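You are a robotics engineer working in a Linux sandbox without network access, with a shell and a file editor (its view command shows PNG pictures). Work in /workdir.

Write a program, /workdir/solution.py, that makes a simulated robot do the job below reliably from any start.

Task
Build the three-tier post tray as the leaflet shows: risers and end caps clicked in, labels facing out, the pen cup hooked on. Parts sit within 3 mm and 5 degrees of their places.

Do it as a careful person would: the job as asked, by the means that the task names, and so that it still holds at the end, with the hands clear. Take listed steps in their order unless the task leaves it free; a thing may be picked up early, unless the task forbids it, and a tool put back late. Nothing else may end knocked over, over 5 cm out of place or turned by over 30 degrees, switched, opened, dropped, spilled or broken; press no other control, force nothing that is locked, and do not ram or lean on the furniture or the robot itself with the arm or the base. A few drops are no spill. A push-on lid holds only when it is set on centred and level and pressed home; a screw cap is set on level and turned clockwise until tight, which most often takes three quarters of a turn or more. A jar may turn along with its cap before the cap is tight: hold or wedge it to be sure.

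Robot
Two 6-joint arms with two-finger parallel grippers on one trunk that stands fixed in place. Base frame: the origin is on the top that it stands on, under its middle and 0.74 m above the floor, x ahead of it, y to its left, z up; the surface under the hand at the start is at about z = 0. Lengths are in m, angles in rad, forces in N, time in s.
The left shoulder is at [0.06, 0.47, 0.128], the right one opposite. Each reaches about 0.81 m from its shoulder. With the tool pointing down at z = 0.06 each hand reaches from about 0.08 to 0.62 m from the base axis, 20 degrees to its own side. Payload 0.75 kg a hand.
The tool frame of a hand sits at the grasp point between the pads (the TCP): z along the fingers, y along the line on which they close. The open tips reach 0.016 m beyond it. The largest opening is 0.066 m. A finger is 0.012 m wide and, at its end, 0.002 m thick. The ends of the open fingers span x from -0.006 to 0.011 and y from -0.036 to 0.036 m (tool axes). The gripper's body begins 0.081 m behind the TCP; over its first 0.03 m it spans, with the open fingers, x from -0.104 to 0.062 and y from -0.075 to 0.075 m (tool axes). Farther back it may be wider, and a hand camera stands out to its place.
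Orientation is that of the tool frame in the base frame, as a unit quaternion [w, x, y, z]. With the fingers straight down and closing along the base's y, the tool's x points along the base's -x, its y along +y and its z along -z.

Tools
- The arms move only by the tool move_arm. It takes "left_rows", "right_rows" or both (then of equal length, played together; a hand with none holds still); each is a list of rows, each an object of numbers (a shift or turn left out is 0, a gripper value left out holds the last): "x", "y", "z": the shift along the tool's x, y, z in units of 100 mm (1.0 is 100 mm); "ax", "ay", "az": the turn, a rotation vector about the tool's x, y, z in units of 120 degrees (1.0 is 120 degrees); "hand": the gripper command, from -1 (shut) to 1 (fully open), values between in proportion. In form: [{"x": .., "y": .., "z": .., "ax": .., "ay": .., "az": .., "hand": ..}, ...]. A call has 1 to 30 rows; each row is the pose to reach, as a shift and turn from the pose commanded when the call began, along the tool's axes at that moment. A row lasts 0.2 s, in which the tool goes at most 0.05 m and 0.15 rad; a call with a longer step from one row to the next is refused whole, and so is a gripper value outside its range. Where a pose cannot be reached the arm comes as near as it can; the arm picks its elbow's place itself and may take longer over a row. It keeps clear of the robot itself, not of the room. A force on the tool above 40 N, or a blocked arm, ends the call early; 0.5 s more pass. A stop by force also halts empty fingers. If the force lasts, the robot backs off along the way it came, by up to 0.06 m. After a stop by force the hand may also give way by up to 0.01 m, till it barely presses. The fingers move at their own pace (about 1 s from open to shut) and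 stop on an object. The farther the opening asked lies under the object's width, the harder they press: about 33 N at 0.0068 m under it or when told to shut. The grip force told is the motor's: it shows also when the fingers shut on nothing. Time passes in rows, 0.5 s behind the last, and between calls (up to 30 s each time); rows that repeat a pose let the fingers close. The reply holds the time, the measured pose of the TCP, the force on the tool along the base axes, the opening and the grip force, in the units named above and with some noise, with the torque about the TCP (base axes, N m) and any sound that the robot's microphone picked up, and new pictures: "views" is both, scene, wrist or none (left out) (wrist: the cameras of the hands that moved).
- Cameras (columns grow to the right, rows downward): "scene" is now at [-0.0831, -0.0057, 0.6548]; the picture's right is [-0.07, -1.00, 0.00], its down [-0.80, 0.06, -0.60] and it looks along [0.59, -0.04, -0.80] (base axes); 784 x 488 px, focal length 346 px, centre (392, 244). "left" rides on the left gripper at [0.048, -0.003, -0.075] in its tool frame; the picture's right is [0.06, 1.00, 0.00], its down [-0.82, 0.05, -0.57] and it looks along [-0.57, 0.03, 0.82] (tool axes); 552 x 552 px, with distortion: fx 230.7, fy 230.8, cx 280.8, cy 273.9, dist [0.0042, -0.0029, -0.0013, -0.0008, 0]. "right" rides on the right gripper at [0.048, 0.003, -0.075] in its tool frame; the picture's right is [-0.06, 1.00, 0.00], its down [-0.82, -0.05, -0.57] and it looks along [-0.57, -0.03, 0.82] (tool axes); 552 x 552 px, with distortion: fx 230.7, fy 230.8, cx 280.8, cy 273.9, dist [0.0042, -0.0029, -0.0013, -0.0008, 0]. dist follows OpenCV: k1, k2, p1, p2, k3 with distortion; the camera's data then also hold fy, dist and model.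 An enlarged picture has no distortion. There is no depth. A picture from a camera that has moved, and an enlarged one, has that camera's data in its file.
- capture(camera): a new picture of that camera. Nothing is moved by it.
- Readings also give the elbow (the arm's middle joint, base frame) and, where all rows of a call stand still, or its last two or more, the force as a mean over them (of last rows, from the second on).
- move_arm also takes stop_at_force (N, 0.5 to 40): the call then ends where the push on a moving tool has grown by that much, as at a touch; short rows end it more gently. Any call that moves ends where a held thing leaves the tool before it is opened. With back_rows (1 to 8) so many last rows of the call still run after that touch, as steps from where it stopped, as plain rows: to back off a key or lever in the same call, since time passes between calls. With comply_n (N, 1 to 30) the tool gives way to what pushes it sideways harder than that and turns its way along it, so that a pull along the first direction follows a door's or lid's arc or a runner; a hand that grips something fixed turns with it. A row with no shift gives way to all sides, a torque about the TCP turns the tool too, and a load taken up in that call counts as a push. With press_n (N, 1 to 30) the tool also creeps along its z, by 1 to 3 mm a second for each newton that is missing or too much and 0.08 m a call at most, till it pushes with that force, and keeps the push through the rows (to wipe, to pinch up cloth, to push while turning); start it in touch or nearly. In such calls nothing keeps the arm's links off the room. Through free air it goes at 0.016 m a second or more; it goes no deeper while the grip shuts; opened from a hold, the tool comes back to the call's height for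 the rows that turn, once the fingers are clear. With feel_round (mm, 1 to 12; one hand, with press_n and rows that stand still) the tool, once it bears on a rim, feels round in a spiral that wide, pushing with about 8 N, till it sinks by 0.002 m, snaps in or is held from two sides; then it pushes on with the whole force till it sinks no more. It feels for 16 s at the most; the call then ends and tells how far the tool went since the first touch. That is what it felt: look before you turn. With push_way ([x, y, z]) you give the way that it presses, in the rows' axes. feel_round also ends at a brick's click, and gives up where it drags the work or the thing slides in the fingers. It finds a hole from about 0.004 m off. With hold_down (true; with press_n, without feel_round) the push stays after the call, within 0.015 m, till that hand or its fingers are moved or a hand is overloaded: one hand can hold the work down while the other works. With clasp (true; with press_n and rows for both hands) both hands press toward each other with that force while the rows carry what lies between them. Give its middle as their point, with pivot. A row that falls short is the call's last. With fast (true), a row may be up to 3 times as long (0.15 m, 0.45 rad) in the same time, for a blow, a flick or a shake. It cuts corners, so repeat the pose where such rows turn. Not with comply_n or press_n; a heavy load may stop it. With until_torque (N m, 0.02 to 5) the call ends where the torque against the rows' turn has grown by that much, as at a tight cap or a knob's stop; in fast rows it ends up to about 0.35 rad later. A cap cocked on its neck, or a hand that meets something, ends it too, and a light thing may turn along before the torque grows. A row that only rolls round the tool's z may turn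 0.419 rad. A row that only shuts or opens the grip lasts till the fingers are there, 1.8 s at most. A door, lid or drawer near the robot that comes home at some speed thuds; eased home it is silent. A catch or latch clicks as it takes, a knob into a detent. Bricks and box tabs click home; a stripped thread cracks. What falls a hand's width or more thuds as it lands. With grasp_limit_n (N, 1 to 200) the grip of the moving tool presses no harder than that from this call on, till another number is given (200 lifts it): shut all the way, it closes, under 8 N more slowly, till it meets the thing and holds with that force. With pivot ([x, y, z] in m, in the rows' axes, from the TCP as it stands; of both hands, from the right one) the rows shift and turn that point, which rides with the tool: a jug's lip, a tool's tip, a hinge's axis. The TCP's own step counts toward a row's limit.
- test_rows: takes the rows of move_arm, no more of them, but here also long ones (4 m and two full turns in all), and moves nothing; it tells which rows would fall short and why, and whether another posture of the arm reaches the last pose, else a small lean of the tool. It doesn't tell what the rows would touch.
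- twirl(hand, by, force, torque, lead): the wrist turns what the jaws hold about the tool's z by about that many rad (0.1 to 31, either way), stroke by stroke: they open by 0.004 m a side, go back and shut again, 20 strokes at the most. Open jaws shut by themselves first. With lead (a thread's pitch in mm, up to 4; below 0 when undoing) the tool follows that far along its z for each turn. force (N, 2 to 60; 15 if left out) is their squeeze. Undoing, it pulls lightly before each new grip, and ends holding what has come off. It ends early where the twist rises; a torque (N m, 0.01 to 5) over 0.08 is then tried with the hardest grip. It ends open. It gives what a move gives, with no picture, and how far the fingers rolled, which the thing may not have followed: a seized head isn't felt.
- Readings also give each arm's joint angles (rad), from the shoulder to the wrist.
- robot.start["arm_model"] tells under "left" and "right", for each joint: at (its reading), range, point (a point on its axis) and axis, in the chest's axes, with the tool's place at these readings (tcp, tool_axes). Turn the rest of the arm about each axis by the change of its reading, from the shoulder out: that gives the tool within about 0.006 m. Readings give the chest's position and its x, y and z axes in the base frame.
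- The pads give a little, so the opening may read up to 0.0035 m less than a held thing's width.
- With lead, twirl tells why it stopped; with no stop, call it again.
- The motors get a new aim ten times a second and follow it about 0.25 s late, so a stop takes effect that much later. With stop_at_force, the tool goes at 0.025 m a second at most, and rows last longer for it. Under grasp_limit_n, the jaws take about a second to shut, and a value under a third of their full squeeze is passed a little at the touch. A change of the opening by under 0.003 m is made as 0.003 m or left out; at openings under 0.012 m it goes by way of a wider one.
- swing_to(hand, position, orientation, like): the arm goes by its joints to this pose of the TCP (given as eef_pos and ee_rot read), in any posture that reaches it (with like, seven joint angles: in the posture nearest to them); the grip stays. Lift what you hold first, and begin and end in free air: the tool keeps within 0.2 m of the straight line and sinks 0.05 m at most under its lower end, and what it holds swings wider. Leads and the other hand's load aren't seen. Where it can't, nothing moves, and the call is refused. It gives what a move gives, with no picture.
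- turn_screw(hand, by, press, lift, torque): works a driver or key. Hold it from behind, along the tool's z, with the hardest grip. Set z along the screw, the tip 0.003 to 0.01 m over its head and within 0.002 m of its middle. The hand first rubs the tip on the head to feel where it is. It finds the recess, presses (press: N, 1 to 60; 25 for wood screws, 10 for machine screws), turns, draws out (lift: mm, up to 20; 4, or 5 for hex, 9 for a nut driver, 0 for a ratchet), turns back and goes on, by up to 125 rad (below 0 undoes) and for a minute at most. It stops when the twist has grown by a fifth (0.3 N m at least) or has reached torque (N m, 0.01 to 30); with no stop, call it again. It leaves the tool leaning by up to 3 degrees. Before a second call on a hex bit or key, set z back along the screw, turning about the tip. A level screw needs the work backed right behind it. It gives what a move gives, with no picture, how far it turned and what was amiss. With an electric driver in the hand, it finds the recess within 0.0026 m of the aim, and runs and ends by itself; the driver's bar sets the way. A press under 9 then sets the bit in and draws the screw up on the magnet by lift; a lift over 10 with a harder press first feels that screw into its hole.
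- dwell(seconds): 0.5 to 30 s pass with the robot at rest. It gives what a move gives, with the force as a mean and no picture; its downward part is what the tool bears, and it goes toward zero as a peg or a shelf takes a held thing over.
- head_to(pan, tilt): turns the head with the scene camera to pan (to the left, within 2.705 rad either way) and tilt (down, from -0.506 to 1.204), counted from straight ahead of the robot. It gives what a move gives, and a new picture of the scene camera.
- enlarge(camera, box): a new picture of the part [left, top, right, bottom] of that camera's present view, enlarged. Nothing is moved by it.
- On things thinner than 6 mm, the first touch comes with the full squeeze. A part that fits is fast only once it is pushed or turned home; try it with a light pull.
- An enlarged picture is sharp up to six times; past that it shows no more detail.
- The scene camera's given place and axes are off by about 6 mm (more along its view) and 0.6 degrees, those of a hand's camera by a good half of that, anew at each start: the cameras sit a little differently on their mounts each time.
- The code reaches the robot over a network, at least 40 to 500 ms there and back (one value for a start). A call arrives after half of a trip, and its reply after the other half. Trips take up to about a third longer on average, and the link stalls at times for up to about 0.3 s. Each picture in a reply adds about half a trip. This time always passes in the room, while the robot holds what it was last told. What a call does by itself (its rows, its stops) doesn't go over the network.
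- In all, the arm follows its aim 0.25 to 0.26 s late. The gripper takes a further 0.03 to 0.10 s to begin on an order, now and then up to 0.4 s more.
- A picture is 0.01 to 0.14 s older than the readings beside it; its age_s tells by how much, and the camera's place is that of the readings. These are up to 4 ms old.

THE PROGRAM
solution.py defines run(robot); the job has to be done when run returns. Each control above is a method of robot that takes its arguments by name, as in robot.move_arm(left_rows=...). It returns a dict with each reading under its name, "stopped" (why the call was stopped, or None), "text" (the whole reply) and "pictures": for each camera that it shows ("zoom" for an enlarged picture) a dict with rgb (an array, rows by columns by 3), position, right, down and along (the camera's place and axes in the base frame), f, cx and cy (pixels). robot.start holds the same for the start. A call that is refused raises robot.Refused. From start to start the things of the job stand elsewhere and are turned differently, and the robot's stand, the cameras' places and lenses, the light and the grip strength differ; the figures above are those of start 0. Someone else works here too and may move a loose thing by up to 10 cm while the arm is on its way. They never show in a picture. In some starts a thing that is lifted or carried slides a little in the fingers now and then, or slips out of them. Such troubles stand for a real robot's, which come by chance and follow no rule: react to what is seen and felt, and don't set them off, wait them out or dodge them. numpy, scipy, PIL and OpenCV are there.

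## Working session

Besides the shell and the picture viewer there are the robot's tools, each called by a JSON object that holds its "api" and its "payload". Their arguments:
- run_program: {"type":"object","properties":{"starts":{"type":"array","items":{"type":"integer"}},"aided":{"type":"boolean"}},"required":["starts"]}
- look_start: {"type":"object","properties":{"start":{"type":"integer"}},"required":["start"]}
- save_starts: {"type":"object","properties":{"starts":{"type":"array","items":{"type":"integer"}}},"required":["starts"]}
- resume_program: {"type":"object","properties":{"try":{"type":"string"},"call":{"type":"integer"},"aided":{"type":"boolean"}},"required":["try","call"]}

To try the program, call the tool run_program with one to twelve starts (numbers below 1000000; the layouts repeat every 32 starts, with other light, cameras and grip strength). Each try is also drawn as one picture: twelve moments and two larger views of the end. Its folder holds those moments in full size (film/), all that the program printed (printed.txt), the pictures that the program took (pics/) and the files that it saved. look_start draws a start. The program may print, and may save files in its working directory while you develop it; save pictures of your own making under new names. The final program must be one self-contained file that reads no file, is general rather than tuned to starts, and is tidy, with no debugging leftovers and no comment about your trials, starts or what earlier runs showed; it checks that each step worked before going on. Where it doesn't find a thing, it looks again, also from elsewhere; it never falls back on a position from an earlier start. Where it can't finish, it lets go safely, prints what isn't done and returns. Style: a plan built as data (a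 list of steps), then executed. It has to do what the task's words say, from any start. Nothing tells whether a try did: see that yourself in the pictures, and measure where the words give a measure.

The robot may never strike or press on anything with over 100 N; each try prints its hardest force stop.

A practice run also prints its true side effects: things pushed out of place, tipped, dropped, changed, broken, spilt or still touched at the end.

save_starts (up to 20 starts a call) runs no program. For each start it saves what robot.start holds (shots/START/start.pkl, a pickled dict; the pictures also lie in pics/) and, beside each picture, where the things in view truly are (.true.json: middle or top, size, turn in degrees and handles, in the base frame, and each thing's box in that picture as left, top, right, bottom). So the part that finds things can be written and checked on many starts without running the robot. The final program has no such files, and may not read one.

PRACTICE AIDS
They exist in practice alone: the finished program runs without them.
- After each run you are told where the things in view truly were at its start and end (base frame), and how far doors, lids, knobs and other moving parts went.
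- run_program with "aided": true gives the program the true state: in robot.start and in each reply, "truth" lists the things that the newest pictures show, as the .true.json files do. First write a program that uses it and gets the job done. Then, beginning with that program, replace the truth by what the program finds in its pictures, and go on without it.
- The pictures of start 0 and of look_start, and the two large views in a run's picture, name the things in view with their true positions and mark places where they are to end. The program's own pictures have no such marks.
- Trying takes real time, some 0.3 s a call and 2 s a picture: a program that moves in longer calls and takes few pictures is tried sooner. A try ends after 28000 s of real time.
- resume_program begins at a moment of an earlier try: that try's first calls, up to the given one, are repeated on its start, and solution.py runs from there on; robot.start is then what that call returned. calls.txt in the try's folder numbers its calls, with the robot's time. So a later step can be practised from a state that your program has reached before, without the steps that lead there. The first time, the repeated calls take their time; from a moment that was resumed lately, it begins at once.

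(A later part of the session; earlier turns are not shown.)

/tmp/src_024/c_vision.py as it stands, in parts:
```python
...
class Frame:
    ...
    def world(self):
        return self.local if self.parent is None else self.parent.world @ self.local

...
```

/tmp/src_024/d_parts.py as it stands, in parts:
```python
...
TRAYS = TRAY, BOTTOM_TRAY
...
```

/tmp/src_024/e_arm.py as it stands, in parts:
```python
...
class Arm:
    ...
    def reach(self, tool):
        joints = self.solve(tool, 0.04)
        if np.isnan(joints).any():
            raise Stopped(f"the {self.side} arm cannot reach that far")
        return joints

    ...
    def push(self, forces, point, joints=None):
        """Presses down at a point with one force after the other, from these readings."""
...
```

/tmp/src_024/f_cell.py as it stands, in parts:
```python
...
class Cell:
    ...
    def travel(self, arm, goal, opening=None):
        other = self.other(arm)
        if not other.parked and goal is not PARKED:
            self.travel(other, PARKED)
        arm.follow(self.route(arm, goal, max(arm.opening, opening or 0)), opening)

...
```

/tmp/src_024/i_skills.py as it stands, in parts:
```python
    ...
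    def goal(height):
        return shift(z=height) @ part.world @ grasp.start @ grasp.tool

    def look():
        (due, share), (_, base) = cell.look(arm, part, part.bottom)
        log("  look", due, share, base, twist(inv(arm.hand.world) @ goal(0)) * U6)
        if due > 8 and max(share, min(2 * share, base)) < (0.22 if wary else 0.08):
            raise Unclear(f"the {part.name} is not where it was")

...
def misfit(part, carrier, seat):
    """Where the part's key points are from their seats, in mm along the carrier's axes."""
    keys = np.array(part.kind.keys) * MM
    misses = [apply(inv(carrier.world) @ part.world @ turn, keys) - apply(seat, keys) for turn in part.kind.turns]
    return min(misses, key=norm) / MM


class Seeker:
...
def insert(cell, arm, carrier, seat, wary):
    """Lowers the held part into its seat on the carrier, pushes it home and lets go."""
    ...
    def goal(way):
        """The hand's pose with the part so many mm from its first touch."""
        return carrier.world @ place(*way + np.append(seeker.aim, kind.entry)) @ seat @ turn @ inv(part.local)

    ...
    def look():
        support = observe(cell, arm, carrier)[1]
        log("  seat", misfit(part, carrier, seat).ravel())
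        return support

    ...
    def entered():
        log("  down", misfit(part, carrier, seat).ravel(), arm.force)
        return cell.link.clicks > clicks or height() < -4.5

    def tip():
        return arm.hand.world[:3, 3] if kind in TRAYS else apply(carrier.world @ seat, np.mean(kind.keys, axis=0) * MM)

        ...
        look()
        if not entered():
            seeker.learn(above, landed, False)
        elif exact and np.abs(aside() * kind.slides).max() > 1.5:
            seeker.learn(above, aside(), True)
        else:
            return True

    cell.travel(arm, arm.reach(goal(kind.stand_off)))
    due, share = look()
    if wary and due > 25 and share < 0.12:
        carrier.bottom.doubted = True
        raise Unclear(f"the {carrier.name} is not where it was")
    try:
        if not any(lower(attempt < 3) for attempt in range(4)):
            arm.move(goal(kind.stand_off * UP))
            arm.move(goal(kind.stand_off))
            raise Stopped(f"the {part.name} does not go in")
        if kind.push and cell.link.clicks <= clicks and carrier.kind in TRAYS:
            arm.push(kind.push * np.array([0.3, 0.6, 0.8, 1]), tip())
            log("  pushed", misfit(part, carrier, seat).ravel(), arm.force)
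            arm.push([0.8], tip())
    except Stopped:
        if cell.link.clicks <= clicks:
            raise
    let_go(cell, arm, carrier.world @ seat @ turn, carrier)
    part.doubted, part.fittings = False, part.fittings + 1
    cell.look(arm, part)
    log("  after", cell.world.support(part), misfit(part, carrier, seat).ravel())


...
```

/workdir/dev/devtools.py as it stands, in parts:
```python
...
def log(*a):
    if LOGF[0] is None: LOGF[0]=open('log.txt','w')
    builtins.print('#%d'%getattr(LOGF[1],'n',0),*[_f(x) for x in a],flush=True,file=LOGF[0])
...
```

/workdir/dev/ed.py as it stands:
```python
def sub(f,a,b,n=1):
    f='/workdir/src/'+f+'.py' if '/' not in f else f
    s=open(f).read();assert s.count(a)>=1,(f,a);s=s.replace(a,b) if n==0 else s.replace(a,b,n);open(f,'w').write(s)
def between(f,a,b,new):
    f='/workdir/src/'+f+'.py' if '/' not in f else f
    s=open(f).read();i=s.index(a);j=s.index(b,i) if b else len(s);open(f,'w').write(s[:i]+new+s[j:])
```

```bash
cd /workdir; cat > /tmp/e.py <<'E'
import sys; sys.path.insert(0,'dev')
from ed import *
between('src/i_skills.py','''        if kind.push and cell.link.clicks <= clicks and carrier.kind in TRAYS:''','''    except Stopped:
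        if cell.link.clicks <= clicks:''','''        if kind.push and cell.link.clicks <= clicks and carrier.kind in TRAYS:
            push_home()
''')
sub('src/i_skills.py','''    cell.travel(arm, arm.reach(goal(kind.stand_off)))
    due, share = look()''','''    def push_home():
        """Pushes through the grip; only lightly if the hand slants so much that this would prise the part out of it."""
        force = kind.push if arm.hand.world[2, 2] < -0.7 else min(kind.push, 4)
        try:
            arm.push(force * np.array([0.3, 0.6, 0.8, 1]), tip())
            log("  pushed", misfit(part, carrier, seat).ravel(), arm.force)
            arm.push([0.8], tip())
        except Stopped:
            if not entered():
                raise

    cell.travel(arm, arm.reach(goal(kind.stand_off)))
    due, share = look()''')
E
cat dev/ed.py; python3 /tmp/e.py; sed -n '/def push_home/,/^def press/p' src/i_skills.py
```

```text
def sub(f,a,b,n=1):
    f='/workdir/src/'+f+'.py' if '/' not in f else f
    s=open(f).read();assert s.count(a)>=1,(f,a);s=s.replace(a,b) if n==0 else s.replace(a,b,n);open(f,'w').write(s)
def between(f,a,b,new):
    f='/workdir/src/'+f+'.py' if '/' not in f else f
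    s=open(f).read();i=s.index(a);j=s.index(b,i) if b else len(s);open(f,'w').write(s[:i]+new+s[j:])
    def push_home():
        """Pushes through the grip; only lightly if the hand slants so much that this would prise the part out of it."""
        force = kind.push if arm.hand.world[2, 2] < -0.7 else min(kind.push, 4)
        try:
            arm.push(force * np.array([0.3, 0.6, 0.8, 1]), tip())
            log("  pushed", misfit(part, carrier, seat).ravel(), arm.force)
            arm.push([0.8], tip())
        except Stopped:
            if not entered():
                raise

    cell.travel(arm, arm.reach(goal(kind.stand_off)))
    due, share = look()
    if wary and due > 25 and share < 0.12:
        carrier.bottom.doubted = True
        raise Unclear(f"the {carrier.name} is not where it was")
    try:
        if not any(lower(attempt < 3) for attempt in range(4)):
            arm.move(goal(kind.stand_off * UP))
            arm.move(goal(kind.stand_off))
            raise Stopped(f"the {part.name} does not go in")
        if kind.push and cell.link.clicks <= clicks and carrier.kind in TRAYS:
            push_home()
    except Stopped:
        if cell.link.clicks <= clicks:
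            raise
    let_go(cell, arm, carrier.world @ seat @ turn, carrier)
    part.doubted, part.fittings = False, part.fittings + 1
    cell.look(arm, part)
    log("  after", cell.world.support(part), misfit(part, carrier, seat).ravel())


def press(cell, part, force):
```

```bash
cd /workdir; cat src/a_geom.py src/b_shapes.py; sed -n 1,100p src/d_parts.py
```

```text
import math
from contextlib import suppress
from dataclasses import dataclass, replace

import cv2
import numpy as np
from scipy import ndimage
from scipy.linalg import block_diag
from scipy.optimize import least_squares
from scipy.spatial.transform import Rotation

MM = 0.001
DEG = math.pi / 180
UP = np.array([0.0, 0.0, 1.0])


# ---------------------------------------------------------------- poses

def rot(vector):
    return cv2.Rodrigues(np.asarray(vector, float))[0]


def rotvec(matrix):
    return Rotation.from_matrix(matrix[:3, :3]).as_rotvec()


def pose(turn=None, origin=(0, 0, 0)):
    result = np.eye(4)
    if turn is not None:
        result[:3, :3] = turn
    result[:3, 3] = origin
    return result


def shift(x=0.0, y=0.0, z=0.0):
    return pose(None, (x, y, z))


def spin(axis, angle):
    result = np.eye(4)
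    a, b = (axis + 1) % 3, (axis + 2) % 3
    result[a, a] = result[b, b] = math.cos(angle)
    result[b, a] = math.sin(angle)
    result[a, b] = -result[b, a]
    return result


def rx(angle):
    return spin(0, angle)


def ry(angle):
    return spin(1, angle)


def rz(angle):
    return spin(2, angle)


def place(x=0.0, y=0.0, z=0.0, turn=0.0):
    """A level pose from mm and degrees."""
    return shift(x * MM, y * MM, z * MM) @ rz(turn * DEG)


def inv(frame):
    back = frame[:3, :3].T
    return pose(back, -back @ frame[:3, 3])


def apply(frame, points):
    return np.asarray(points, float) @ frame[:3, :3].T + frame[:3, 3]


def twist(frame):
    return np.concatenate([frame[:3, 3], rotvec(frame)])


def untwist(vector):
    return pose(rot(vector[3:]), vector[:3])


def heading(frame):
    return math.atan2(frame[1, 0], frame[0, 0])


def lean(frame):
    return math.acos(np.clip(frame[2, 2], -1, 1))


def wrap(angle):
    return (angle + math.pi) % (2 * math.pi) - math.pi


def norm(vector):
    return float(np.linalg.norm(vector))


def unit(vector):
    return np.asarray(vector, float) / max(norm(vector), 1e-12)


def blend(first, second, part):
    turn = rotvec(first[:3, :3].T @ second[:3, :3])
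    return pose(first[:3, :3] @ rot(turn * part), first[:3, 3] + (second[:3, 3] - first[:3, 3]) * part)


# ---------------------------------------------------------------- shapes

TABLE_RGB = (190, 190, 180)
BLACK, BLUE, ORANGE = (64, 64, 63), (45, 80, 135), (182, 90, 22)
GREEN, YELLOW, RED = (55, 130, 62), (190, 152, 35), (172, 56, 48)
WOOD, STEEL, SOOT = (156, 123, 80), (140, 135, 120), (40, 40, 38)
GREY, WHITE = (100, 102, 98), (200, 200, 190)
RING = np.array([rz(k * 30 * DEG)[:3, 0] for k in range(12)])


def lattice(low, high, gap):
    steps = [np.linspace(a, b, math.ceil((b - a) / gap) + 1) for a, b in zip(low, high)]
    return np.stack(np.meshgrid(*steps), -1).reshape(-1, len(steps))


class Shape:
    """Boxes and upright cones in a part's own frame, given in mm, with their edges."""

    def __init__(self):
        self.boxes, self.cones = [], []

    def box(self, x, y, z, rgb, side=0.6, trim=0.0):
        """side: brightness of upright faces; trim: how far the upright corners are rounded."""
        self.boxes.append((*np.sort([x, y, z]).ravel() * MM, *rgb, side, trim * MM))
        return self

    def cone(self, x, y, z, radii, rgb, side=0.6):
        self.cones.append((*np.array([x, y, *z, *radii]) * MM, *rgb, side))
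        return self

    def done(self):
        boxes = np.array(self.boxes, float).reshape(-1, 11)
        self.cones = np.array(self.cones, float).reshape(-1, 10)
        self.low, self.high = boxes[:, 0:6:2], boxes[:, 1:6:2]
        self.rgb = np.vstack([boxes[:, 6:9], self.cones[:, 6:9]])
        self.side = np.concatenate([boxes[:, 9], self.cones[:, 9]])
        lines = []
        for index, (low, high) in enumerate(zip(self.low, self.high)):
            trim = boxes[index, 10]
            for axis in range(2 if trim else 3):
                others = [k for k in range(3) if k != axis]
                for a in (low[others[0]], high[others[0]]):
                    for b in (low[others[1]], high[others[1]]):
                        ends = np.array([low + trim, high - trim])
                        ends[:, others] = a, b
                        lines.append((*ends.ravel(), index))
        self.lines = np.array(lines).reshape(-1, 7)
        self.hulls = [lattice(low, high, 9) for low, high in zip(self.low, self.high)]
        dots = [lattice(low, high, 0.012) for low, high in zip(self.low, self.high)]
        for x, y, z0, z1, r0, r1 in self.cones[:, :6]:
            rings = [RING * radius + (x, y, z) for z, radius in np.linspace((z0, r0), (z1, r1), 2 + int((z1 - z0) / 0.012))]
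            self.hulls.append(np.vstack([rings[0], rings[-1]]))
            dots += [ring[::2] for ring in rings]
        self.hull, dots = np.vstack(self.hulls), np.vstack(dots)
        self.dots = dots[np.unique(np.rint(dots / 0.006), axis=0, return_index=True)[1]]
        self.least, self.most = self.hull.min(0), self.hull.max(0)
        self.corners, self.middle = lattice(self.least, self.most, 9), (self.least + self.most) / 2
        self.radius = norm(self.most - self.middle)
        return self

    def shade(self, solids, points, normals, ways, up):
        """Colours in light from above. Outer walls mirror the table at a glancing view."""
        side, upright = self.side[solids], 1 - np.clip(normals @ up, -0.3, 1)
        outer = ((points - self.middle) * normals).sum(1) > 0
        light = 1 - upright * (1 - side)
        sheen = 0.25 * (1 - np.abs((normals * ways).sum(1))) ** 3 * outer * np.minimum(upright, 1)
        return np.sqrt((self.rgb[solids] * light[:, None]) ** 2 + np.outer(sheen, np.square(TABLE_RGB)))

    def distance(self, points):
        """From each point to the nearest solid; below zero inside it."""
        points, cones = points[:, None], self.cones
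        outs = [np.maximum(self.low - points, points - self.high),
                np.stack([np.linalg.norm(points[..., :2] - cones[:, :2], axis=2) - cones[:, 4:6].max(1),
                          np.maximum(cones[:, 2] - points[..., 2], points[..., 2] - cones[:, 3])], -1)]
        return np.hstack([np.linalg.norm(np.maximum(out, 0), axis=2) + np.minimum(out.max(2), 0) for out in outs]).min(1)

    def edges(self, eye, gap):
        """Points, tangents and solid numbers on all edges and outlines as seen from eye, gap (rad) apart."""
        lines = [self.lines]
        points, tangents, owners = [], [], []
        for k, (x, y, z0, z1, r0, r1) in enumerate(self.cones[:, :6]):
            index = len(self.low) + k
            away = math.hypot(eye[0] - x, eye[1] - y)
            ratio = (r0 + (r1 - r0) * (eye[2] - z0) / (z1 - z0)) / max(away, 1e-6)
            if abs(ratio) < 1 and z1 - z0 > MM:
                for sign in (-1, 1):
                    angle = math.atan2(eye[1] - y, eye[0] - x) + sign * math.acos(ratio)
                    c, s = math.cos(angle), math.sin(angle)
                    lines.append([[x + r0 * c, y + r0 * s, z0, x + r1 * c, y + r1 * s, z1, index]])
            for z, radius in ((z0, r0), (z1, r1))[int(z1 - z0 < 0.2 * MM):]:
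                count = int(np.clip(2 * math.pi * radius / (gap * math.hypot(away, eye[2] - z)), 6, 90))
                angle = np.arange(count) * 2 * math.pi / count
                c, s = np.cos(angle), np.sin(angle)
                points.append(np.stack([x + radius * c, y + radius * s, z + 0 * c], 1))
                tangents.append(np.stack([-s, c, 0 * c], 1))
                owners.append(np.full(count, index))
        lines = np.vstack(lines)
        if len(lines):
            first, second = lines[:, :3] - eye, lines[:, 3:6] - eye
            near, far = np.linalg.norm(first, axis=1), np.linalg.norm(second, axis=1)
            span = np.arccos(np.clip((first * second).sum(1) / (near * far), -1, 1))
            counts = np.minimum(span / gap + 0.5, 150).astype(int)
            which = np.repeat(np.arange(len(lines)), counts)
            part = (np.arange(len(which)) - np.repeat(np.cumsum(counts) - counts, counts) + 0.5) / counts[which]
            part = part * near[which] / (part * near[which] + (1 - part) * far[which])
            run = (second - first)[which]
            points.append(lines[which, :3] + part[:, None] * run)
            tangents.append(run / np.linalg.norm(run, axis=1)[:, None])
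            owners.append(lines[which, 6].astype(int))
        return np.vstack(points), np.vstack(tangents), np.concatenate(owners)

    def cast(self, eye, rays):
        """Depth, solid number and surface normal of the first hit of each ray."""
        rays = np.where(np.abs(rays) < 1e-9, 1e-9, rays)
        count = len(rays)
        rows = np.arange(count)
        depth, owner, normal = np.full(count, np.inf), np.zeros(count, int), np.zeros((count, 3))
        if len(self.low):
            a, b = (self.low - eye) / rays[:, None], (self.high - eye) / rays[:, None]
            enter, leave = np.minimum(a, b), np.maximum(a, b)
            hit = np.maximum(np.maximum(enter[..., 0], enter[..., 1]), enter[..., 2])
            out = np.minimum(np.minimum(leave[..., 0], leave[..., 1]), leave[..., 2])
            hit[(hit > out) | (hit < 0)] = np.inf
            owner = hit.argmin(1)
            depth = hit[rows, owner]
            axis = enter[rows, owner].argmax(1)
            normal[rows, axis] = -np.sign(rays[rows, axis])
        if len(self.cones):
            x, y, z0, z1, r0, r1 = self.cones[:, :6].T
            dx, dy, dz = rays.T[:, :, None]
            ox, oy, slope = eye[0] - x, eye[1] - y, (r1 - r0) / (z1 - z0)
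            radius = r0 + slope * (eye[2] - z0)
            a = dx * dx + dy * dy - (slope * dz) ** 2 + 1e-15
            b = ox * dx + oy * dy - radius * slope * dz
            root = b * b - a * (ox * ox + oy * oy - radius * radius)
            wall = (-b - np.sqrt(np.maximum(root, 0))) / a
            height = eye[2] + wall * dz
            wall[(root < 0) | (height < z0) | (height > z1) | (wall < 0)] = np.inf
            lid = (np.where(dz < 0, z1, z0) - eye[2]) / dz
            lid[((ox + lid * dx) ** 2 + (oy + lid * dy) ** 2 > np.where(dz < 0, r1, r0) ** 2) | (lid < 0)] = np.inf
            best = np.minimum(wall, lid).argmin(1)
            wall, lid = wall[rows, best], lid[rows, best]
            at = np.nonzero(np.minimum(wall, lid) < depth)[0]
            best, flat = best[at], (lid < wall)[at]
            depth[at], owner[at] = np.minimum(wall, lid)[at], len(self.low) + best
            outward = eye[:2] + depth[at, None] * rays[at, :2] - self.cones[best, :2]
            outward /= np.linalg.norm(outward, axis=1)[:, None] + 1e-12
            faces = np.column_stack([outward, 0 * best])
            faces[flat] = -np.sign(rays[at[flat], 2:]) * UP
            normal[at] = faces
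        return depth, owner, normal


# ---------------------------------------------------------------- the parts of the kit

BOSSES = ((122.3, -62.2), (122.3, 62.2), (-122.3, 62.2), (-122.3, -62.2))
TRAY_HEIGHT, RISER_LENGTH, PEG_LENGTH, FOOT_HEIGHT, RACK_HEIGHT = 32, 55, 11.2, 3, 16
RACK_HOLES = [(x, 112.5 - 45 * k) for x in (24, -24) for k in range(6)]
STAND_SLOTS, GUIDES = (-15.5, 15.5), (-37, 37)


def tray_shape(rgb, foot=0, guides=()):
    """Origin under the middle of the floor; the low front wall is at -y."""
    shape = Shape().box((-113, 113), (-80, 80), (0, 3), np.array(rgb) * 0.9, 0.67)
    shape.box((-113, 113), (-80, -77), (3, 21.7), rgb).box((-113, 113), (77, 80), (3, TRAY_HEIGHT), rgb)
    for side in (-1, 1):
        shape.box((side * 110, side * 113), (-77, 77), (3, TRAY_HEIGHT), rgb)
    for x, y in BOSSES:
        shape.cone(x, y, (-foot, TRAY_HEIGHT), (10, 10), rgb)
        shape.cone(x, y, (TRAY_HEIGHT, TRAY_HEIGHT + 0.02), (4.6, 4.6), np.array(rgb) * 0.3)
    for x in guides:
        for side in (-1, 1):
            shape.box((x + side * 3.5, x + side * 5), (71, 77), (3, TRAY_HEIGHT), rgb)
            shape.box((x + side * 3.5, x + side * 5), (-77, -71), (3, 21.7), rgb)
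    return shape.done()


def peg(shape, root, way, rgb):
    neck, tip = root + way * (PEG_LENGTH - 2), root + way * PEG_LENGTH
    shape.cone(0, 0, (root, neck)[::way], (4.2, 4.2), rgb)
    return shape.cone(0, 0, (neck, tip)[::way], (4.2, 2.8)[::way], rgb)


def riser_shape():
    """Origin in the middle, axis along z."""
    half = RISER_LENGTH / 2
    return peg(peg(Shape().cone(0, 0, (-half, half), (8, 8), STEEL), half, 1, STEEL), -half, -1, STEEL).done()


def cap_shape():
    """Origin where the peg leaves the head."""
    shape = Shape().cone(0, 0, (0, 11.9), (10, 10), SOOT).cone(0, 0, (11.9, 15.8), (10, 7), SOOT)
    return peg(shape, 0, -1, SOOT).done()


def label_shape(rgb):
    """Origin under the middle of its slot; the text is at -y."""
    shape = Shape().box((-27, 27), (-4, 4), (14, 28), rgb).box((-26.7, 26.7), (-2, 2), (0.3, 14), np.array(rgb) * 0.25)
    return shape.box((-27, 27), (-4, -2), (0, 14), rgb).box((-27, 27), (2, 4), (0, 14), rgb).done()


def divider_shape():
    return Shape().box((-1.5, 1.5), (-76, 76), (0, 44), WHITE, 0.55).done()


def cup_shape():
    """Origin under the middle of its body; the hook is at -x."""
    shape = Shape().box((-19.3, 19.3), (-23.5, 23.5), (0, 1), GREY)
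    shape.box((-19.3, 19.3), (-23.5, 23.5), (1, 2), np.array(GREY) * 0.55)
    for a in (-1, 1):
        shape.box((a * 19.3, a * 21.3), (-23, 23), (0, 70), GREY, trim=0.1)
        shape.box((-19, 19), (a * 23.5, a * 25.5), (0, 70), GREY, trim=0.1)
        for b in (-1, 1):
            shape.cone(a * 19.2, b * 23.4, (0, 69.9), (2.1, 2.1), GREY)
    shape.box((-30.3, -21.3), (-18, 18), (67.4, 70), GREY)
    return shape.box((-30.3, -27.3), (-18, 18), (51.5, 70), GREY).done()


def rack_shape():
    return Shape().box((-40, 40), (-130, 130), (0, RACK_HEIGHT), WOOD).done()


def stand_shape():
    """Origin between the two slots for the dividers."""
    shape = Shape().box((-59.4, 25.6), (-130, 130), (0, 5), WOOD).box((-48.3, -44.9), (-125, 125), (5, 28.5), WOOD)
    for x in STAND_SLOTS:
        for side in (-1, 1):
            shape.box((x + side * 1.8, x + side * 5.9), (-60, 60), (5, 18.4), WOOD)
    return shape.done()


def stack_shape():
    """The room that the finished post tray takes up."""
    return Shape().box((-133, 133), (-80, 80), (0, 3 * TRAY_HEIGHT + 2 * RISER_LENGTH), GREY).done()


def plan_shape():
    """The view from above on the leaflet. Origin in the middle of the board's lower edge; the print is at -x."""
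    return Shape().box((-0.2, 0), (-142, -48), (13, 81), ORANGE).done()


def board_shape():
    return Shape().box((0.1, 20), (-213, 213), (0, 306), WHITE).done()


@dataclass(eq=False)
class Kind:
    """How a kind of thing lies, is held and is fitted. Lengths in mm.

    rests: its turns at rest on a level top, the usual one first. turns: motions that map it on itself.
    holds: grasp point, axis along which the fingers close, width, and how much worse the hold is;
    from 1 on, a hold serves only to move the part. tilt: the hand's best slant.
```

```bash
cd /workdir; cat src/c_vision.py src/f_cell.py
```

```text
# ---------------------------------------------------------------- fitting shapes to pictures

class Frame:
    """A pose that rides on a parent frame (None: the table). With a shape, it is a thing that shows.

    With a gloss of 1, either side of its inner edges may be the brighter one; with 2, either side of its outline too.
    """

    def __init__(self, name, local, parent=None, shape=None, gloss=0):
        self.name, self.local, self.parent, self.shape, self.gloss = name, local, parent, shape, gloss
        self.lost = False

    @property
    def known(self):
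        return not self.lost and (self.parent is None or self.parent.known)

    @property
    def world(self):
        return self.local if self.parent is None else self.parent.world @ self.local

    def put(self, world, parent=None):
        self.parent = parent
        self.local = world if parent is None else inv(parent.world) @ world

    def rides(self, other):
        return self is other or (self.parent is not None and self.parent.rides(other))


class View:
    """An undistorted picture, the frame of its camera, and the pixels that the robot itself covers."""

    def __init__(self, picture, camera):
        self.camera, self.rgb = camera, np.ascontiguousarray(picture["rgb"])
        self.f = float(picture["f"])
        self.centre = np.array([picture["cx"] - 0.5, picture["cy"] - 0.5])
        self.size = np.array(self.rgb.shape[1::-1])
        if picture.get("dist") is not None:
            lens = np.array([[self.f, 0, self.centre[0]], [0, picture["fy"], self.centre[1]], [0, 0, 1]])
            plain = np.array([[self.f, 0, self.centre[0]], [0, self.f, self.centre[1]], [0, 0, 1]])
            maps = cv2.initUndistortRectifyMap(lens, np.array(picture["dist"], float), None, plain,
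                                               tuple(self.size), cv2.CV_32FC1)
            self.rgb = cv2.remap(self.rgb, *maps, cv2.INTER_CUBIC, borderMode=cv2.BORDER_REPLICATE)
        self.covered = np.zeros(self.rgb.shape[:2], np.uint8)
        self.blurred = {}

    def tones(self, blur):
        if blur not in self.blurred:
            self.blurred[blur] = cv2.GaussianBlur(self.rgb.astype(np.float32), (0, 0), blur)
        return self.blurred[blur]

    def pixels(self, points):
        local = apply(inv(self.camera.world), points)
        depth = local[..., 2:]
        return local[..., :2] / np.maximum(depth, 1e-4) * self.f + self.centre, depth[..., 0]

    def rays(self, pixels):
        flat = (np.asarray(pixels, float) - self.centre) / self.f
        return np.concatenate([flat, np.ones_like(flat[..., :1])], -1) @ self.camera.world[:3, :3].T

    def on_level(self, pixels, height):
        eye, rays = self.camera.world[:3, 3], self.rays(pixels)
        return eye + rays * ((height - eye[2]) / rays[..., 2:])

    def clear(self, pixels, margin=2):
        inside = ((pixels >= margin) & (pixels < self.size - 1 - margin)).all(-1)
        whole = np.clip(np.rint(pixels), 0, self.size - 1).astype(int)
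        return inside & (self.covered[whole[..., 1], whole[..., 0]] == 0)

    def sample(self, image, pixels):
        pixels = np.asarray(pixels, np.float32)
        grid = pixels.reshape(len(pixels), -1, 2)
        values = cv2.remap(image, grid[..., 0], grid[..., 1], cv2.INTER_LINEAR, borderMode=cv2.BORDER_REPLICATE)
        return values.reshape(pixels.shape[:-1] + image.shape[2:])

    def bounds(self, thing):
        pixels, depth = self.pixels(apply(thing.world, thing.shape.corners))
        if depth.max() < 0.01:
            return np.full(2, -2.0), np.full(2, -1.0)
        if depth.min() < 0.01:
            return np.zeros(2), self.size * 1.0
        return pixels.min(0), pixels.max(0)

    def shows(self, thing):
        low, high = self.bounds(thing)
        return bool((high > 0).all() and (low < self.size).all())

    def render(self, things, pixels):
        """Thing number (-1: none), solid number, depth and expected colour at these pixels."""
        eye, rays = self.camera.world[:3, 3], self.rays(pixels)
        count = len(pixels)
        which, solid, depth = np.full(count, -1), np.zeros(count, int), np.full(count, np.inf)
        colour = np.tile(np.array(TABLE_RGB, float), (count, 1))
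        for number, thing in enumerate(things):
            low, high = self.bounds(thing)
            at = np.nonzero(((pixels >= low) & (pixels <= high)).all(1))[0]
            if len(at):
                world = thing.world
                origin, ways = apply(inv(world), eye), rays[at] @ world[:3, :3]
                hit, owner, normal = thing.shape.cast(origin, ways)
                nearer = hit < depth[at]
                at, ways, hit, owner, normal = (each[nearer] for each in (at, ways, hit, owner, normal))
                which[at], solid[at], depth[at] = number, owner, hit
                colour[at] = thing.shape.shade(owner, origin + ways * hit[:, None], normal, units(ways), world[2, :3])
        return which, solid, depth, colour


def tone(rgb):
    return np.sqrt(np.maximum(rgb, 0) + 8)


def lengths(vectors):
    return np.linalg.norm(vectors, axis=-1) + 1e-9


def units(vectors):
    return vectors / lengths(vectors)[..., None]


class Edges:
    """The edges that some things should show in a view, each with the colour steps found across it."""

    STEPS = 15

    def __init__(self, view, things, wanted, scale):
        self.view, self.things, self.scale = view, [t for t in things if view.shows(t)], scale
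        self.count = 0
        camera = view.camera.world
        eye = camera[:3, 3]
        found = []
        for number, thing in enumerate(self.things):
            if thing in wanted:
                world = thing.world
                points, tangents, solids = thing.shape.edges(apply(inv(world), eye), (3.5 + 1.2 * scale) / view.f)
                found.append((points, apply(world, points), tangents @ world[:3, :3].T, solids,
                              np.full(len(points), number)))
        if not found:
            return
        local, points, tangents, solids, owners = (np.concatenate(part) for part in zip(*found))
        pixels, depth = view.pixels(points)
        along = view.pixels(points + tangents * 1e-4)[0] - pixels
        along /= np.linalg.norm(along, axis=1)[:, None] + 1e-12
        across = along[:, ::-1] * (1, -1)
        probe = 0.2 + 0.7 * scale
        keep = np.nonzero((depth > 0.02) & view.clear(pixels + across * 2 * probe) &
                          view.clear(pixels - across * 2 * probe))[0]
        if not len(keep):
            return
        offsets = np.array([-0.1, 0.1, -probe, probe])[:, None, None]
        which, solid, hit, colour = view.render(self.things, (pixels[keep] + offsets * across[keep]).reshape(-1, 2))
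        which, solid, hit = which.reshape(4, -1), solid.reshape(4, -1), hit.reshape(4, -1)
        colour = tone(colour).reshape(4, -1, 3)
        step = colour[3] - colour[2]
        contrast = np.linalg.norm(step, axis=1)
        shiny = np.array([t.gloss for t in self.things] + [0])[which[2:]].sum(0) > 1
        mine = which == owners[keep]
        seen = (hit[:2] > depth[keep] * (1 - 2 / view.f) - 0.3 * MM).all(0)
        seen &= (mine[:2] & (solid[:2] == solids[keep])).any(0) & mine[2:].any(0)
        seen &= (((colour[1] - colour[0]) * step).sum(1) > 0.6 * contrast) & (contrast > 0.9)
        seen &= (mine[2:] | (hit[2:] > depth[keep] - 4 * MM)).all(0)
        keep = keep[seen]
        self.count = len(keep)
        if not self.count:
            return
        self.local, self.owners, self.solids = local[keep], owners[keep], solids[keep]
        self.pixels, self.across = pixels[keep], across[keep]
        self.outline = (which[0] != which[1])[seen]
        self.spots = np.arange(-self.STEPS, self.STEPS + 1) * scale * 0.4
        image = view.tones(round(0.3 + 0.45 * scale, 2))
        strip = self.pixels[:, None] + self.spots[:, None] * self.across[:, None]
        values = sum(view.sample(image, strip + k * (1 + 0.4 * scale) * along[keep][:, None]) for k in (-1, 0, 1)) / 3
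        tones, tint = tone(values), (units(colour[3]) - units(colour[2]))[seen]
        middle = values[:, self.STEPS - 5:self.STEPS + 6].mean(1, keepdims=True)
        slopes = 2 * np.gradient(values ** 2 / (2 * middle.clip(1)), axis=1) / tone(middle)
        by_light = np.einsum("nsc,nc->ns", units(slopes), units(step[seen])).clip(0, 1) ** 3
        by_hue = np.einsum("nsc,nc->ns", np.gradient(units(tones), axis=1), units(tint))
        by_hue = (by_hue * lengths(tones) / (0.25 * lengths(np.gradient(tones, axis=1)))).clip(0, 1) ** 2
        tinted = np.clip((lengths(tint)[:, None] - 0.06) / 0.08, 0, 1)
        black = colour[2:, seen].max(2).min(0)[:, None] < tone(66)
        agreement = np.maximum(tinted * by_hue + (1 - tinted) * by_light, black * by_light)
        answer = lengths(slopes) * np.where(shiny[seen, None], 0.6, agreement)
        left, middle, right = answer[:, :-2], answer[:, 1:-1], answer[:, 2:]
        peak = (middle > left) & (middle >= right) & view.clear(strip[:, 1:-1], 0)
        peak[:, [0, -1]] = False
        expected = np.where(shiny, 2.0, np.minimum(contrast, 6))[seen, None]
        self.strength = np.where(peak, np.clip((middle - 0.25) / (0.4 * expected), 0, 1), 0)
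        self.places = self.spots[1:-1] + 0.2 * scale * (left - right) / np.minimum(left - 2 * middle + right, -1e-9) * peak
        self.trust = np.clip(expected[:, 0] / 5, 0.25, 1) * np.where(self.outline, 1, 0.6)

    def points(self):
        worlds = np.array([t.world for t in self.things])[self.owners]
        return np.einsum("nij,nj->ni", worlds[:, :3, :3], self.local) + worlds[:, :3, 3]

    def match(self, spread):
        """How far each edge lies from the steps near it, and how well it is matched (0 to 1)."""
        points = self.points()
        pixels, depth = self.view.pixels(points)
        gaps = self.places - ((pixels - self.pixels) * self.across).sum(1)[:, None]
        weights = self.strength * np.exp(-0.5 * (gaps / spread) ** 2)
        total = weights.sum(1)
        return points, pixels, depth, (weights * gaps).sum(1) / (total + 1e-9), weights.max(1)

    def equations(self, spread):
        """For each thing, the normal equations of its small motion against the camera, in the table's axes."""
        points, pixels, depth, gap, quality = self.match(spread)
        slant = -((pixels - self.view.centre) * self.across).sum(1) / self.view.f
        push = np.column_stack([self.across, slant]) @ self.view.camera.world[:3, :3].T * (self.view.f / depth[:, None])
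        rows = np.hstack([push, np.cross(points, push)])
        weight = self.trust * quality / (quality + 0.15) * np.minimum(self.strength.max(1) * 2, 1) / self.scale ** 2
        for number in np.unique(self.owners):
            mine = self.owners == number
            weighted = rows[mine].T * weight[mine]
            matrix = weighted @ rows[mine]
            soften = np.linalg.inv(np.eye(6) + matrix * doubt(0.12, 0.12, 0, 0) ** 2)
            yield self.things[number], soften @ matrix, soften @ weighted @ gap[mine]

    def support(self, thing):
        """Weighted number of a thing's edge points that should show, and of those that do."""
        if not self.count or thing not in self.things:
            return 0.0, 0.0
        mine = self.owners == self.things.index(thing)
        quality = self.match(1.0 * self.scale)[4]
        return float(self.trust[mine].sum()), float((self.trust * quality)[mine].sum())


class World:
    """All frames, with the joint covariance of their small errors along and about their own axes."""

    def __init__(self):
        self.frames, self.spread, self.edges = [], np.zeros((0, 0)), []

    @property
    def things(self):
        return [frame for frame in self.frames if frame.shape and frame.known]

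    def add(self, frame, unsure, axes=None):
        self.frames.append(frame)
        self.spread = np.pad(self.spread, (0, 6))
        self.loosen(frame, unsure, axes)
        return frame

    def slot(self, frame):
        first = 6 * self.frames.index(frame)
        return slice(first, first + 6)

    def loosen(self, frame, unsure, axes=None):
        """Adds doubt, given in the axes of a pose or else in those of the table."""
        turn = np.kron(np.eye(2), frame.world[:3, :3].T @ (np.eye(3) if axes is None else axes[:3, :3]))
        at = self.slot(frame)
        self.spread[at, at] += turn * unsure ** 2 @ turn.T

    def put(self, frame, where, parent, unsure, axes=None):
        frame.put(where, parent)
        frame.lost = False
        self.spread[self.slot(frame)] = self.spread[:, self.slot(frame)] = 0
        self.loosen(frame, unsure, axes)

    def turn(self, frame, motion):
        """Turns a frame about its own origin, keeping its doubt."""
        at, back = self.slot(frame), np.kron(np.eye(2), motion[:3, :3].T)
        frame.local = frame.local @ motion
        self.spread[at] = back @ self.spread[at]
        self.spread[:, at] = self.spread[:, at] @ back.T

    def saved(self):
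        return [(frame.local, frame.parent, frame.lost) for frame in self.frames], self.spread.copy()

    def restore(self, saved):
        for frame, state in zip(self.frames, saved[0]):
            frame.local, frame.parent, frame.lost = state
        self.spread = saved[1].copy()

    def lever(self, frame):
        """How the errors of all frames move this one."""
        rows = np.zeros((6, len(self.spread)))
        while frame is not None:
            world, part = frame.world, rows[:, self.slot(frame)]
            part[:3, :3] = part[3:, 3:] = world[:3, :3]
            part[:3, 3:] = np.cross(world[:3, 3], world[:3, :3].T).T
            frame = frame.parent
        return rows

    def unsure(self, thing, other):
        """Largest standard deviation of a corner of the thing as seen from the other frame."""
        lever = self.lever(thing) - self.lever(other)
        spread = lever @ self.spread @ lever.T
        rows = np.array([np.hstack([np.eye(3), np.cross(corner, np.eye(3))])
                         for corner in apply(thing.world, thing.shape.corners)])
        return math.sqrt(max(np.einsum("kij,jl,kil->ki", rows, spread, rows).max(), 0))

    def fit(self, views, wanted, coarsest, scenery=None):
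        """Moves the frames until the edges of the wanted things lie on the colour steps in the views."""
        starts, size = [frame.local for frame in self.frames], len(self.spread)
        drift, spread, scenery = np.zeros(size), self.spread, scenery or self.things
        for scale in np.geomspace(max(coarsest, 1), 1, 2 + round(math.log(max(coarsest, 1), 2))):
            self.edges = [edges for edges in (Edges(view, scenery, wanted, scale) for view in views) if edges.count]
            if not self.edges:
                break
            levers = {frame: self.lever(frame) for frame in [*wanted, *(view.camera for view in views)]}
            for width in (2.5, 1.7, 1.2, 0.9, 0.8):
                parts = [(levers[thing] - levers[edges.view.camera], matrix, pull)
                         for edges in self.edges for thing, matrix, pull in edges.equations(width * scale)]
                lever = np.vstack([part[0] for part in parts])
                matrix, pull = block_diag(*(part[1] for part in parts)), np.concatenate([part[2] for part in parts])
                cross = self.spread @ lever.T
                gain = np.linalg.solve(np.eye(len(pull)) + lever @ cross @ matrix, cross.T).T
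                drift = gain @ (pull + matrix @ (lever @ drift))
                for frame, start, part in zip(self.frames, starts, drift.reshape(-1, 6)):
                    frame.local = start @ untwist(part) if part.any() else start
            spread = self.spread - gain @ matrix @ cross.T
        self.spread = (spread + spread.T) / 2

    def support(self, *things):
        """After a fit: how many edge points of these things should show, and the share of them that does."""
        due, met = np.sum([(0, 0)] + [edges.support(thing) for edges in self.edges for thing in things], axis=0)
        return float(due), float(met / max(due, 1e-9))


def doubt(level, height, tilt, turn):
    """Standard deviations in mm and degrees as a six-vector."""
    return np.array([level * MM, level * MM, height * MM, tilt * DEG, tilt * DEG, turn * DEG])


def camera_pose(picture):
    axes = np.column_stack([picture["right"], picture["down"], picture["along"]])
    u, _, v = np.linalg.svd(axes)
    return pose(u @ v, picture["position"])


# ---------------------------------------------------------------- both arms, the cameras and the room

class Cell:
    """The robot with what it knows of the table: looks, and moves clear of everything."""

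    def __init__(self, robot):
        self.link, self.world = Link(robot), World()
        self.arms = self.link.arms = [Arm(self.link, self.world, side) for side in ("left", "right")]
        self.head = self.world.add(Frame("head", camera_pose(robot.start["pictures"]["scene"])), np.zeros(6))
        self.eye = self.world.add(Frame("eye", np.eye(4), self.head), doubt(7, 7, 0.7, 0.7))
        room = Shape().box((-150, 60), (-60, 60), (0, 30), GREY).box((-150, 35), (-35, 35), (0, 700), GREY)
        for side in (-1, 1):
            room.box((-150, 10), (side * 405, side * 535), (0, 75), GREY)
            for height, radius in ((10, 106), (85, 68), (260, 52)):
                room.cone(60, side * 470, (0, height), (radius, radius), GREY)
        self.parts = kit()
        for part in self.parts.values():
            self.world.add(part, doubt(0.5, 0.3, 0.8, 0.5))
        self.board = Frame("leaflet's board", np.eye(4), self.parts["leaflet"], board_shape())
        wall = Shape().box((190, 300), (-1100, 1100), (0, 900), WHITE).done()
        self.fixtures = [Frame("robot", np.eye(4), None, room.done()), self.board,
                         Frame("wall", inv(LEAFLET.rests[0]), self.board, wall)]
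        self.overview, self.gains, self.chance = None, {}, np.random.default_rng(1)

    def other(self, arm):
        return self.arms[1 - self.arms.index(arm)]

    @property
    def movables(self):
        """The parts that lie about on the table."""
        return [part for part in self.world.things if part.parent is None and part.kind.holds and not part.fitted]

    @property
    def holder(self):
        return next((arm for arm in self.arms if arm.held), None)

    def family(self, part):
        return [thing for thing in self.world.things if thing.rides(part)]

    def view(self, picture, camera):
        view = View(picture, camera)
        for arm in self.arms:
            arm.cover(view)
        return view

    def capture(self, arm=None):
        name = arm.side if arm else "scene"
        reply = self.link.call("capture", camera=name)
        if not arm:
            self.head.local = camera_pose(reply["pictures"][name])
        view = self.view(reply["pictures"][name], arm.camera if arm else self.eye)
        if arm:
            arm.view = view
        else:
            self.overview = view
        return view

    def enlarge(self, view, points, most=5.0):
        """A closer picture, from the camera of the view, that holds these points."""
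        pixels = np.clip(view.pixels(points)[0], 0, view.size)
        zoom = np.clip((view.size / (np.ptp(pixels, axis=0) + 16)).min(), 1.01, most)
        size = np.rint(view.size / zoom)
        corner = np.clip(np.rint((pixels.min(0) + pixels.max(0) - size) / 2), 0, view.size - size)
        name = next((arm.side for arm in self.arms if arm.camera is view.camera), "scene")
        reply = self.link.call("enlarge", camera=name, box=[int(k) for k in (*corner, *(corner + size))])
        return self.view(reply["pictures"]["zoom"], view.camera)

    def fit(self, views, focus):
        """Fits all that shows, leaving out what does not match; tells the share of matched edges of each focus."""
        world = self.world
        wanted = [thing for thing in world.things if any(view.shows(thing) for view in views)]
        for thing in wanted:
            world.loosen(thing, doubt(0.1, 0.05, 0.03, 0.03) * (1 if thing.parent is None else 0.3))
        coarsest = 1.0
        for view in views:
            for thing in focus:
                depth = view.pixels(apply(thing.world, thing.shape.middle))[1]
                coarsest = max(coarsest, 0.45 * world.unsure(thing, view.camera) * view.f / max(depth, 0.06))
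        saved, tries = world.saved(), []
        for scale in [scale for scale in (3, 7) if 1.4 * scale < coarsest] + [min(coarsest, 12)]:
            world.restore(saved)
            world.fit(views, wanted, scale)
            shares = [world.support(*things)[1] for things in (wanted, focus or wanted)]
            tries.append((sum(shares), scale, {thing: world.support(thing) for thing in wanted}, world.saved()))
            if min(shares) > 0.5:
                break
        _, scale, support, fitted = max(tries, key=lambda each: each[0])
        world.restore(fitted)
        matched = [thing for thing, (due, share) in support.items() if share > 0.15 or due < 8]
        if len(matched) < len(wanted):
            world.restore(saved)
            world.fit(views, matched, scale)
        return [support.get(thing, (0, 0)) for thing in focus]

    def look(self, arm, *focus):
        return self.fit([self.capture(arm)], focus)

    def close_up(self, *things):
        return self.enlarge(self.overview, np.vstack([apply(thing.world, thing.shape.corners) for thing in things]))

    def watch(self, *focus):
        return self.fit([self.close_up(*focus)], focus)

    def clearance(self, arm, joints, opening, held=None, skip=()):
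        """Least gap between the arm, with a held (shape, pose in the hand), and all things but the skipped ones."""
        tool, centres, radii = arm.balls(joints, opening)
        limbs = len(centres) - len(FINGER_DOTS) * 2 - len(PALM_DOTS)
        own = np.arange(len(centres)) >= len(centres) - limbs
        if held:
            dots = apply(tool @ held[1], held[0].dots)
            centres, radii = np.vstack([centres, dots]), np.append(radii, np.zeros(len(dots)))
            own = np.append(own, np.zeros(len(dots), bool))
        least = min((centres[:, 2] - radii).min(), arm.leeway(joints, opening), 0.05)
        for thing in self.world.things + self.fixtures:
            if thing in skip or thing.rides(arm.hand) or not thing.known:
                continue
            local, shape = apply(inv(thing.world), centres), thing.shape
            near = np.maximum(shape.least - local, local - shape.most).max(1) - radii < least
            if thing is self.fixtures[0]:
                near &= ~own
            if near.any():
                least = min(least, (shape.distance(local[near]) - radii[near]).min())
        other = self.other(arm)
        _, others, sizes = other.balls(other.joints, other.opening)
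        gaps = np.linalg.norm(centres[::3, None] - others[::3], axis=2) - radii[::3, None] - sizes[::3]
        return min(least, gaps.min() - 0.03)

    def route(self, arm, goal, opening):
        """Joint readings of a free way to the goal, by way of raised postures or a searched detour where needed."""
        held = arm.held and (arm.held.shape, arm.held.local)

        def gap(joints):
            return self.clearance(arm, joints, opening, held)

        def free(first, second):
            count = 2 + int(np.abs((second - first) * (0.7, 0.7, 0.5, 0.2, 0.25, 0.2)).sum() / 0.025)
            return all(gap(joints) >= min([0.022] + [room - 0.3 * abs(room) - 0.001 + 0.03 * norm(joints - end)
                                                     for end, room in ends])
                       for joints in np.linspace(first, second, count + 1)[1:])

        def ladder(joints):
            """Ways to postures one above the other: straight up as far as the arm reaches, then leaning back."""
            ways = [[joints]]
            for rise in (0.035, 0.04, 0.05, 0.06, 0.07):
                last = ways[-1][-1]
                upright = arm.solve(shift(z=rise) @ arm.balls(last, 0)[0], 0.04)
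                back = np.clip(last + rise * np.array([0, -2.5, 0.5, 0, 2, 0]), LOWEST - 0.04, HIGHEST + 0.04)
                rung = next((rung for rung in [upright, back][int(not upright[2] > 0.6):] if free(last, rung)), None)
                if rung is None:
                    break
                ways.append(ways[-1] + [rung])
            return ways

        def shortened(way):
            if len(way) < 3:
                return way
            skip = next(k for k in range(len(way) - 1, 0, -1) if k == 1 or free(way[0], way[k]))
            return way[:1] + shortened(way[skip:])

        ends = [(joints, gap(joints)) for joints in (arm.joints, goal)]
        if free(arm.joints, goal):
            return [goal]
        outs, ins = trees = ladder(arm.joints), ladder(goal)
        for a, b in sorted(np.ndindex(len(outs), len(ins)), key=sum)[1:]:
            if free(outs[a][-1], ins[b][-1]):
                return outs[a][1:] + ins[b][::-1]
        for turn in range(600):
            target = self.chance.dirichlet((0.6, 0.6, 0.6)) @ [arm.joints, goal, PARKED] + self.chance.normal(0, 0.25, 6)
            way = min(trees[turn % 2], key=lambda way: norm(way[-1] - target))
            step = np.clip(way[-1] + unit(target - way[-1]) * self.chance.uniform(0.08, 0.5), LOWEST, HIGHEST)
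            if free(way[-1], step):
                trees[turn % 2].append(way + [step])
                rest = min(trees[1 - turn % 2], key=lambda other: norm(other[-1] - step))
                if free(step, rest[-1]):
                    return shortened((way + [step] + rest[::-1])[::-1 if turn % 2 else 1])[1:]
        raise Stopped(f"no free way for the {arm.side} arm")

    def travel(self, arm, goal, opening=None):
        other = self.other(arm)
        if not other.parked and goal is not PARKED:
            self.travel(other, PARKED)
        arm.follow(self.route(arm, goal, max(arm.opening, opening or 0)), opening)

    def park(self):
        for arm in self.arms:
            if not arm.parked:
                self.travel(arm, PARKED)

    def calibrate(self, arm):
        """Finds where a hand's camera sits on the hand, by the open fingers as seen against several backgrounds."""
        views = [View(self.link.robot.start["pictures"][arm.side], arm.camera)]
        for posture in (PARKED, PARKED - np.sign(arm.mount[1, 3]) * np.array([0.5, 0, 0, 0, 0, 0])):
            self.travel(arm, posture, WIDEST)
            views.append(self.capture(arm))
        match, lens = arm.find_fingers(views)
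        log("fingers", match, twist(inv(arm.lens) @ lens) * U6)
        if match > 0.4:
            arm.camera.local = lens
```

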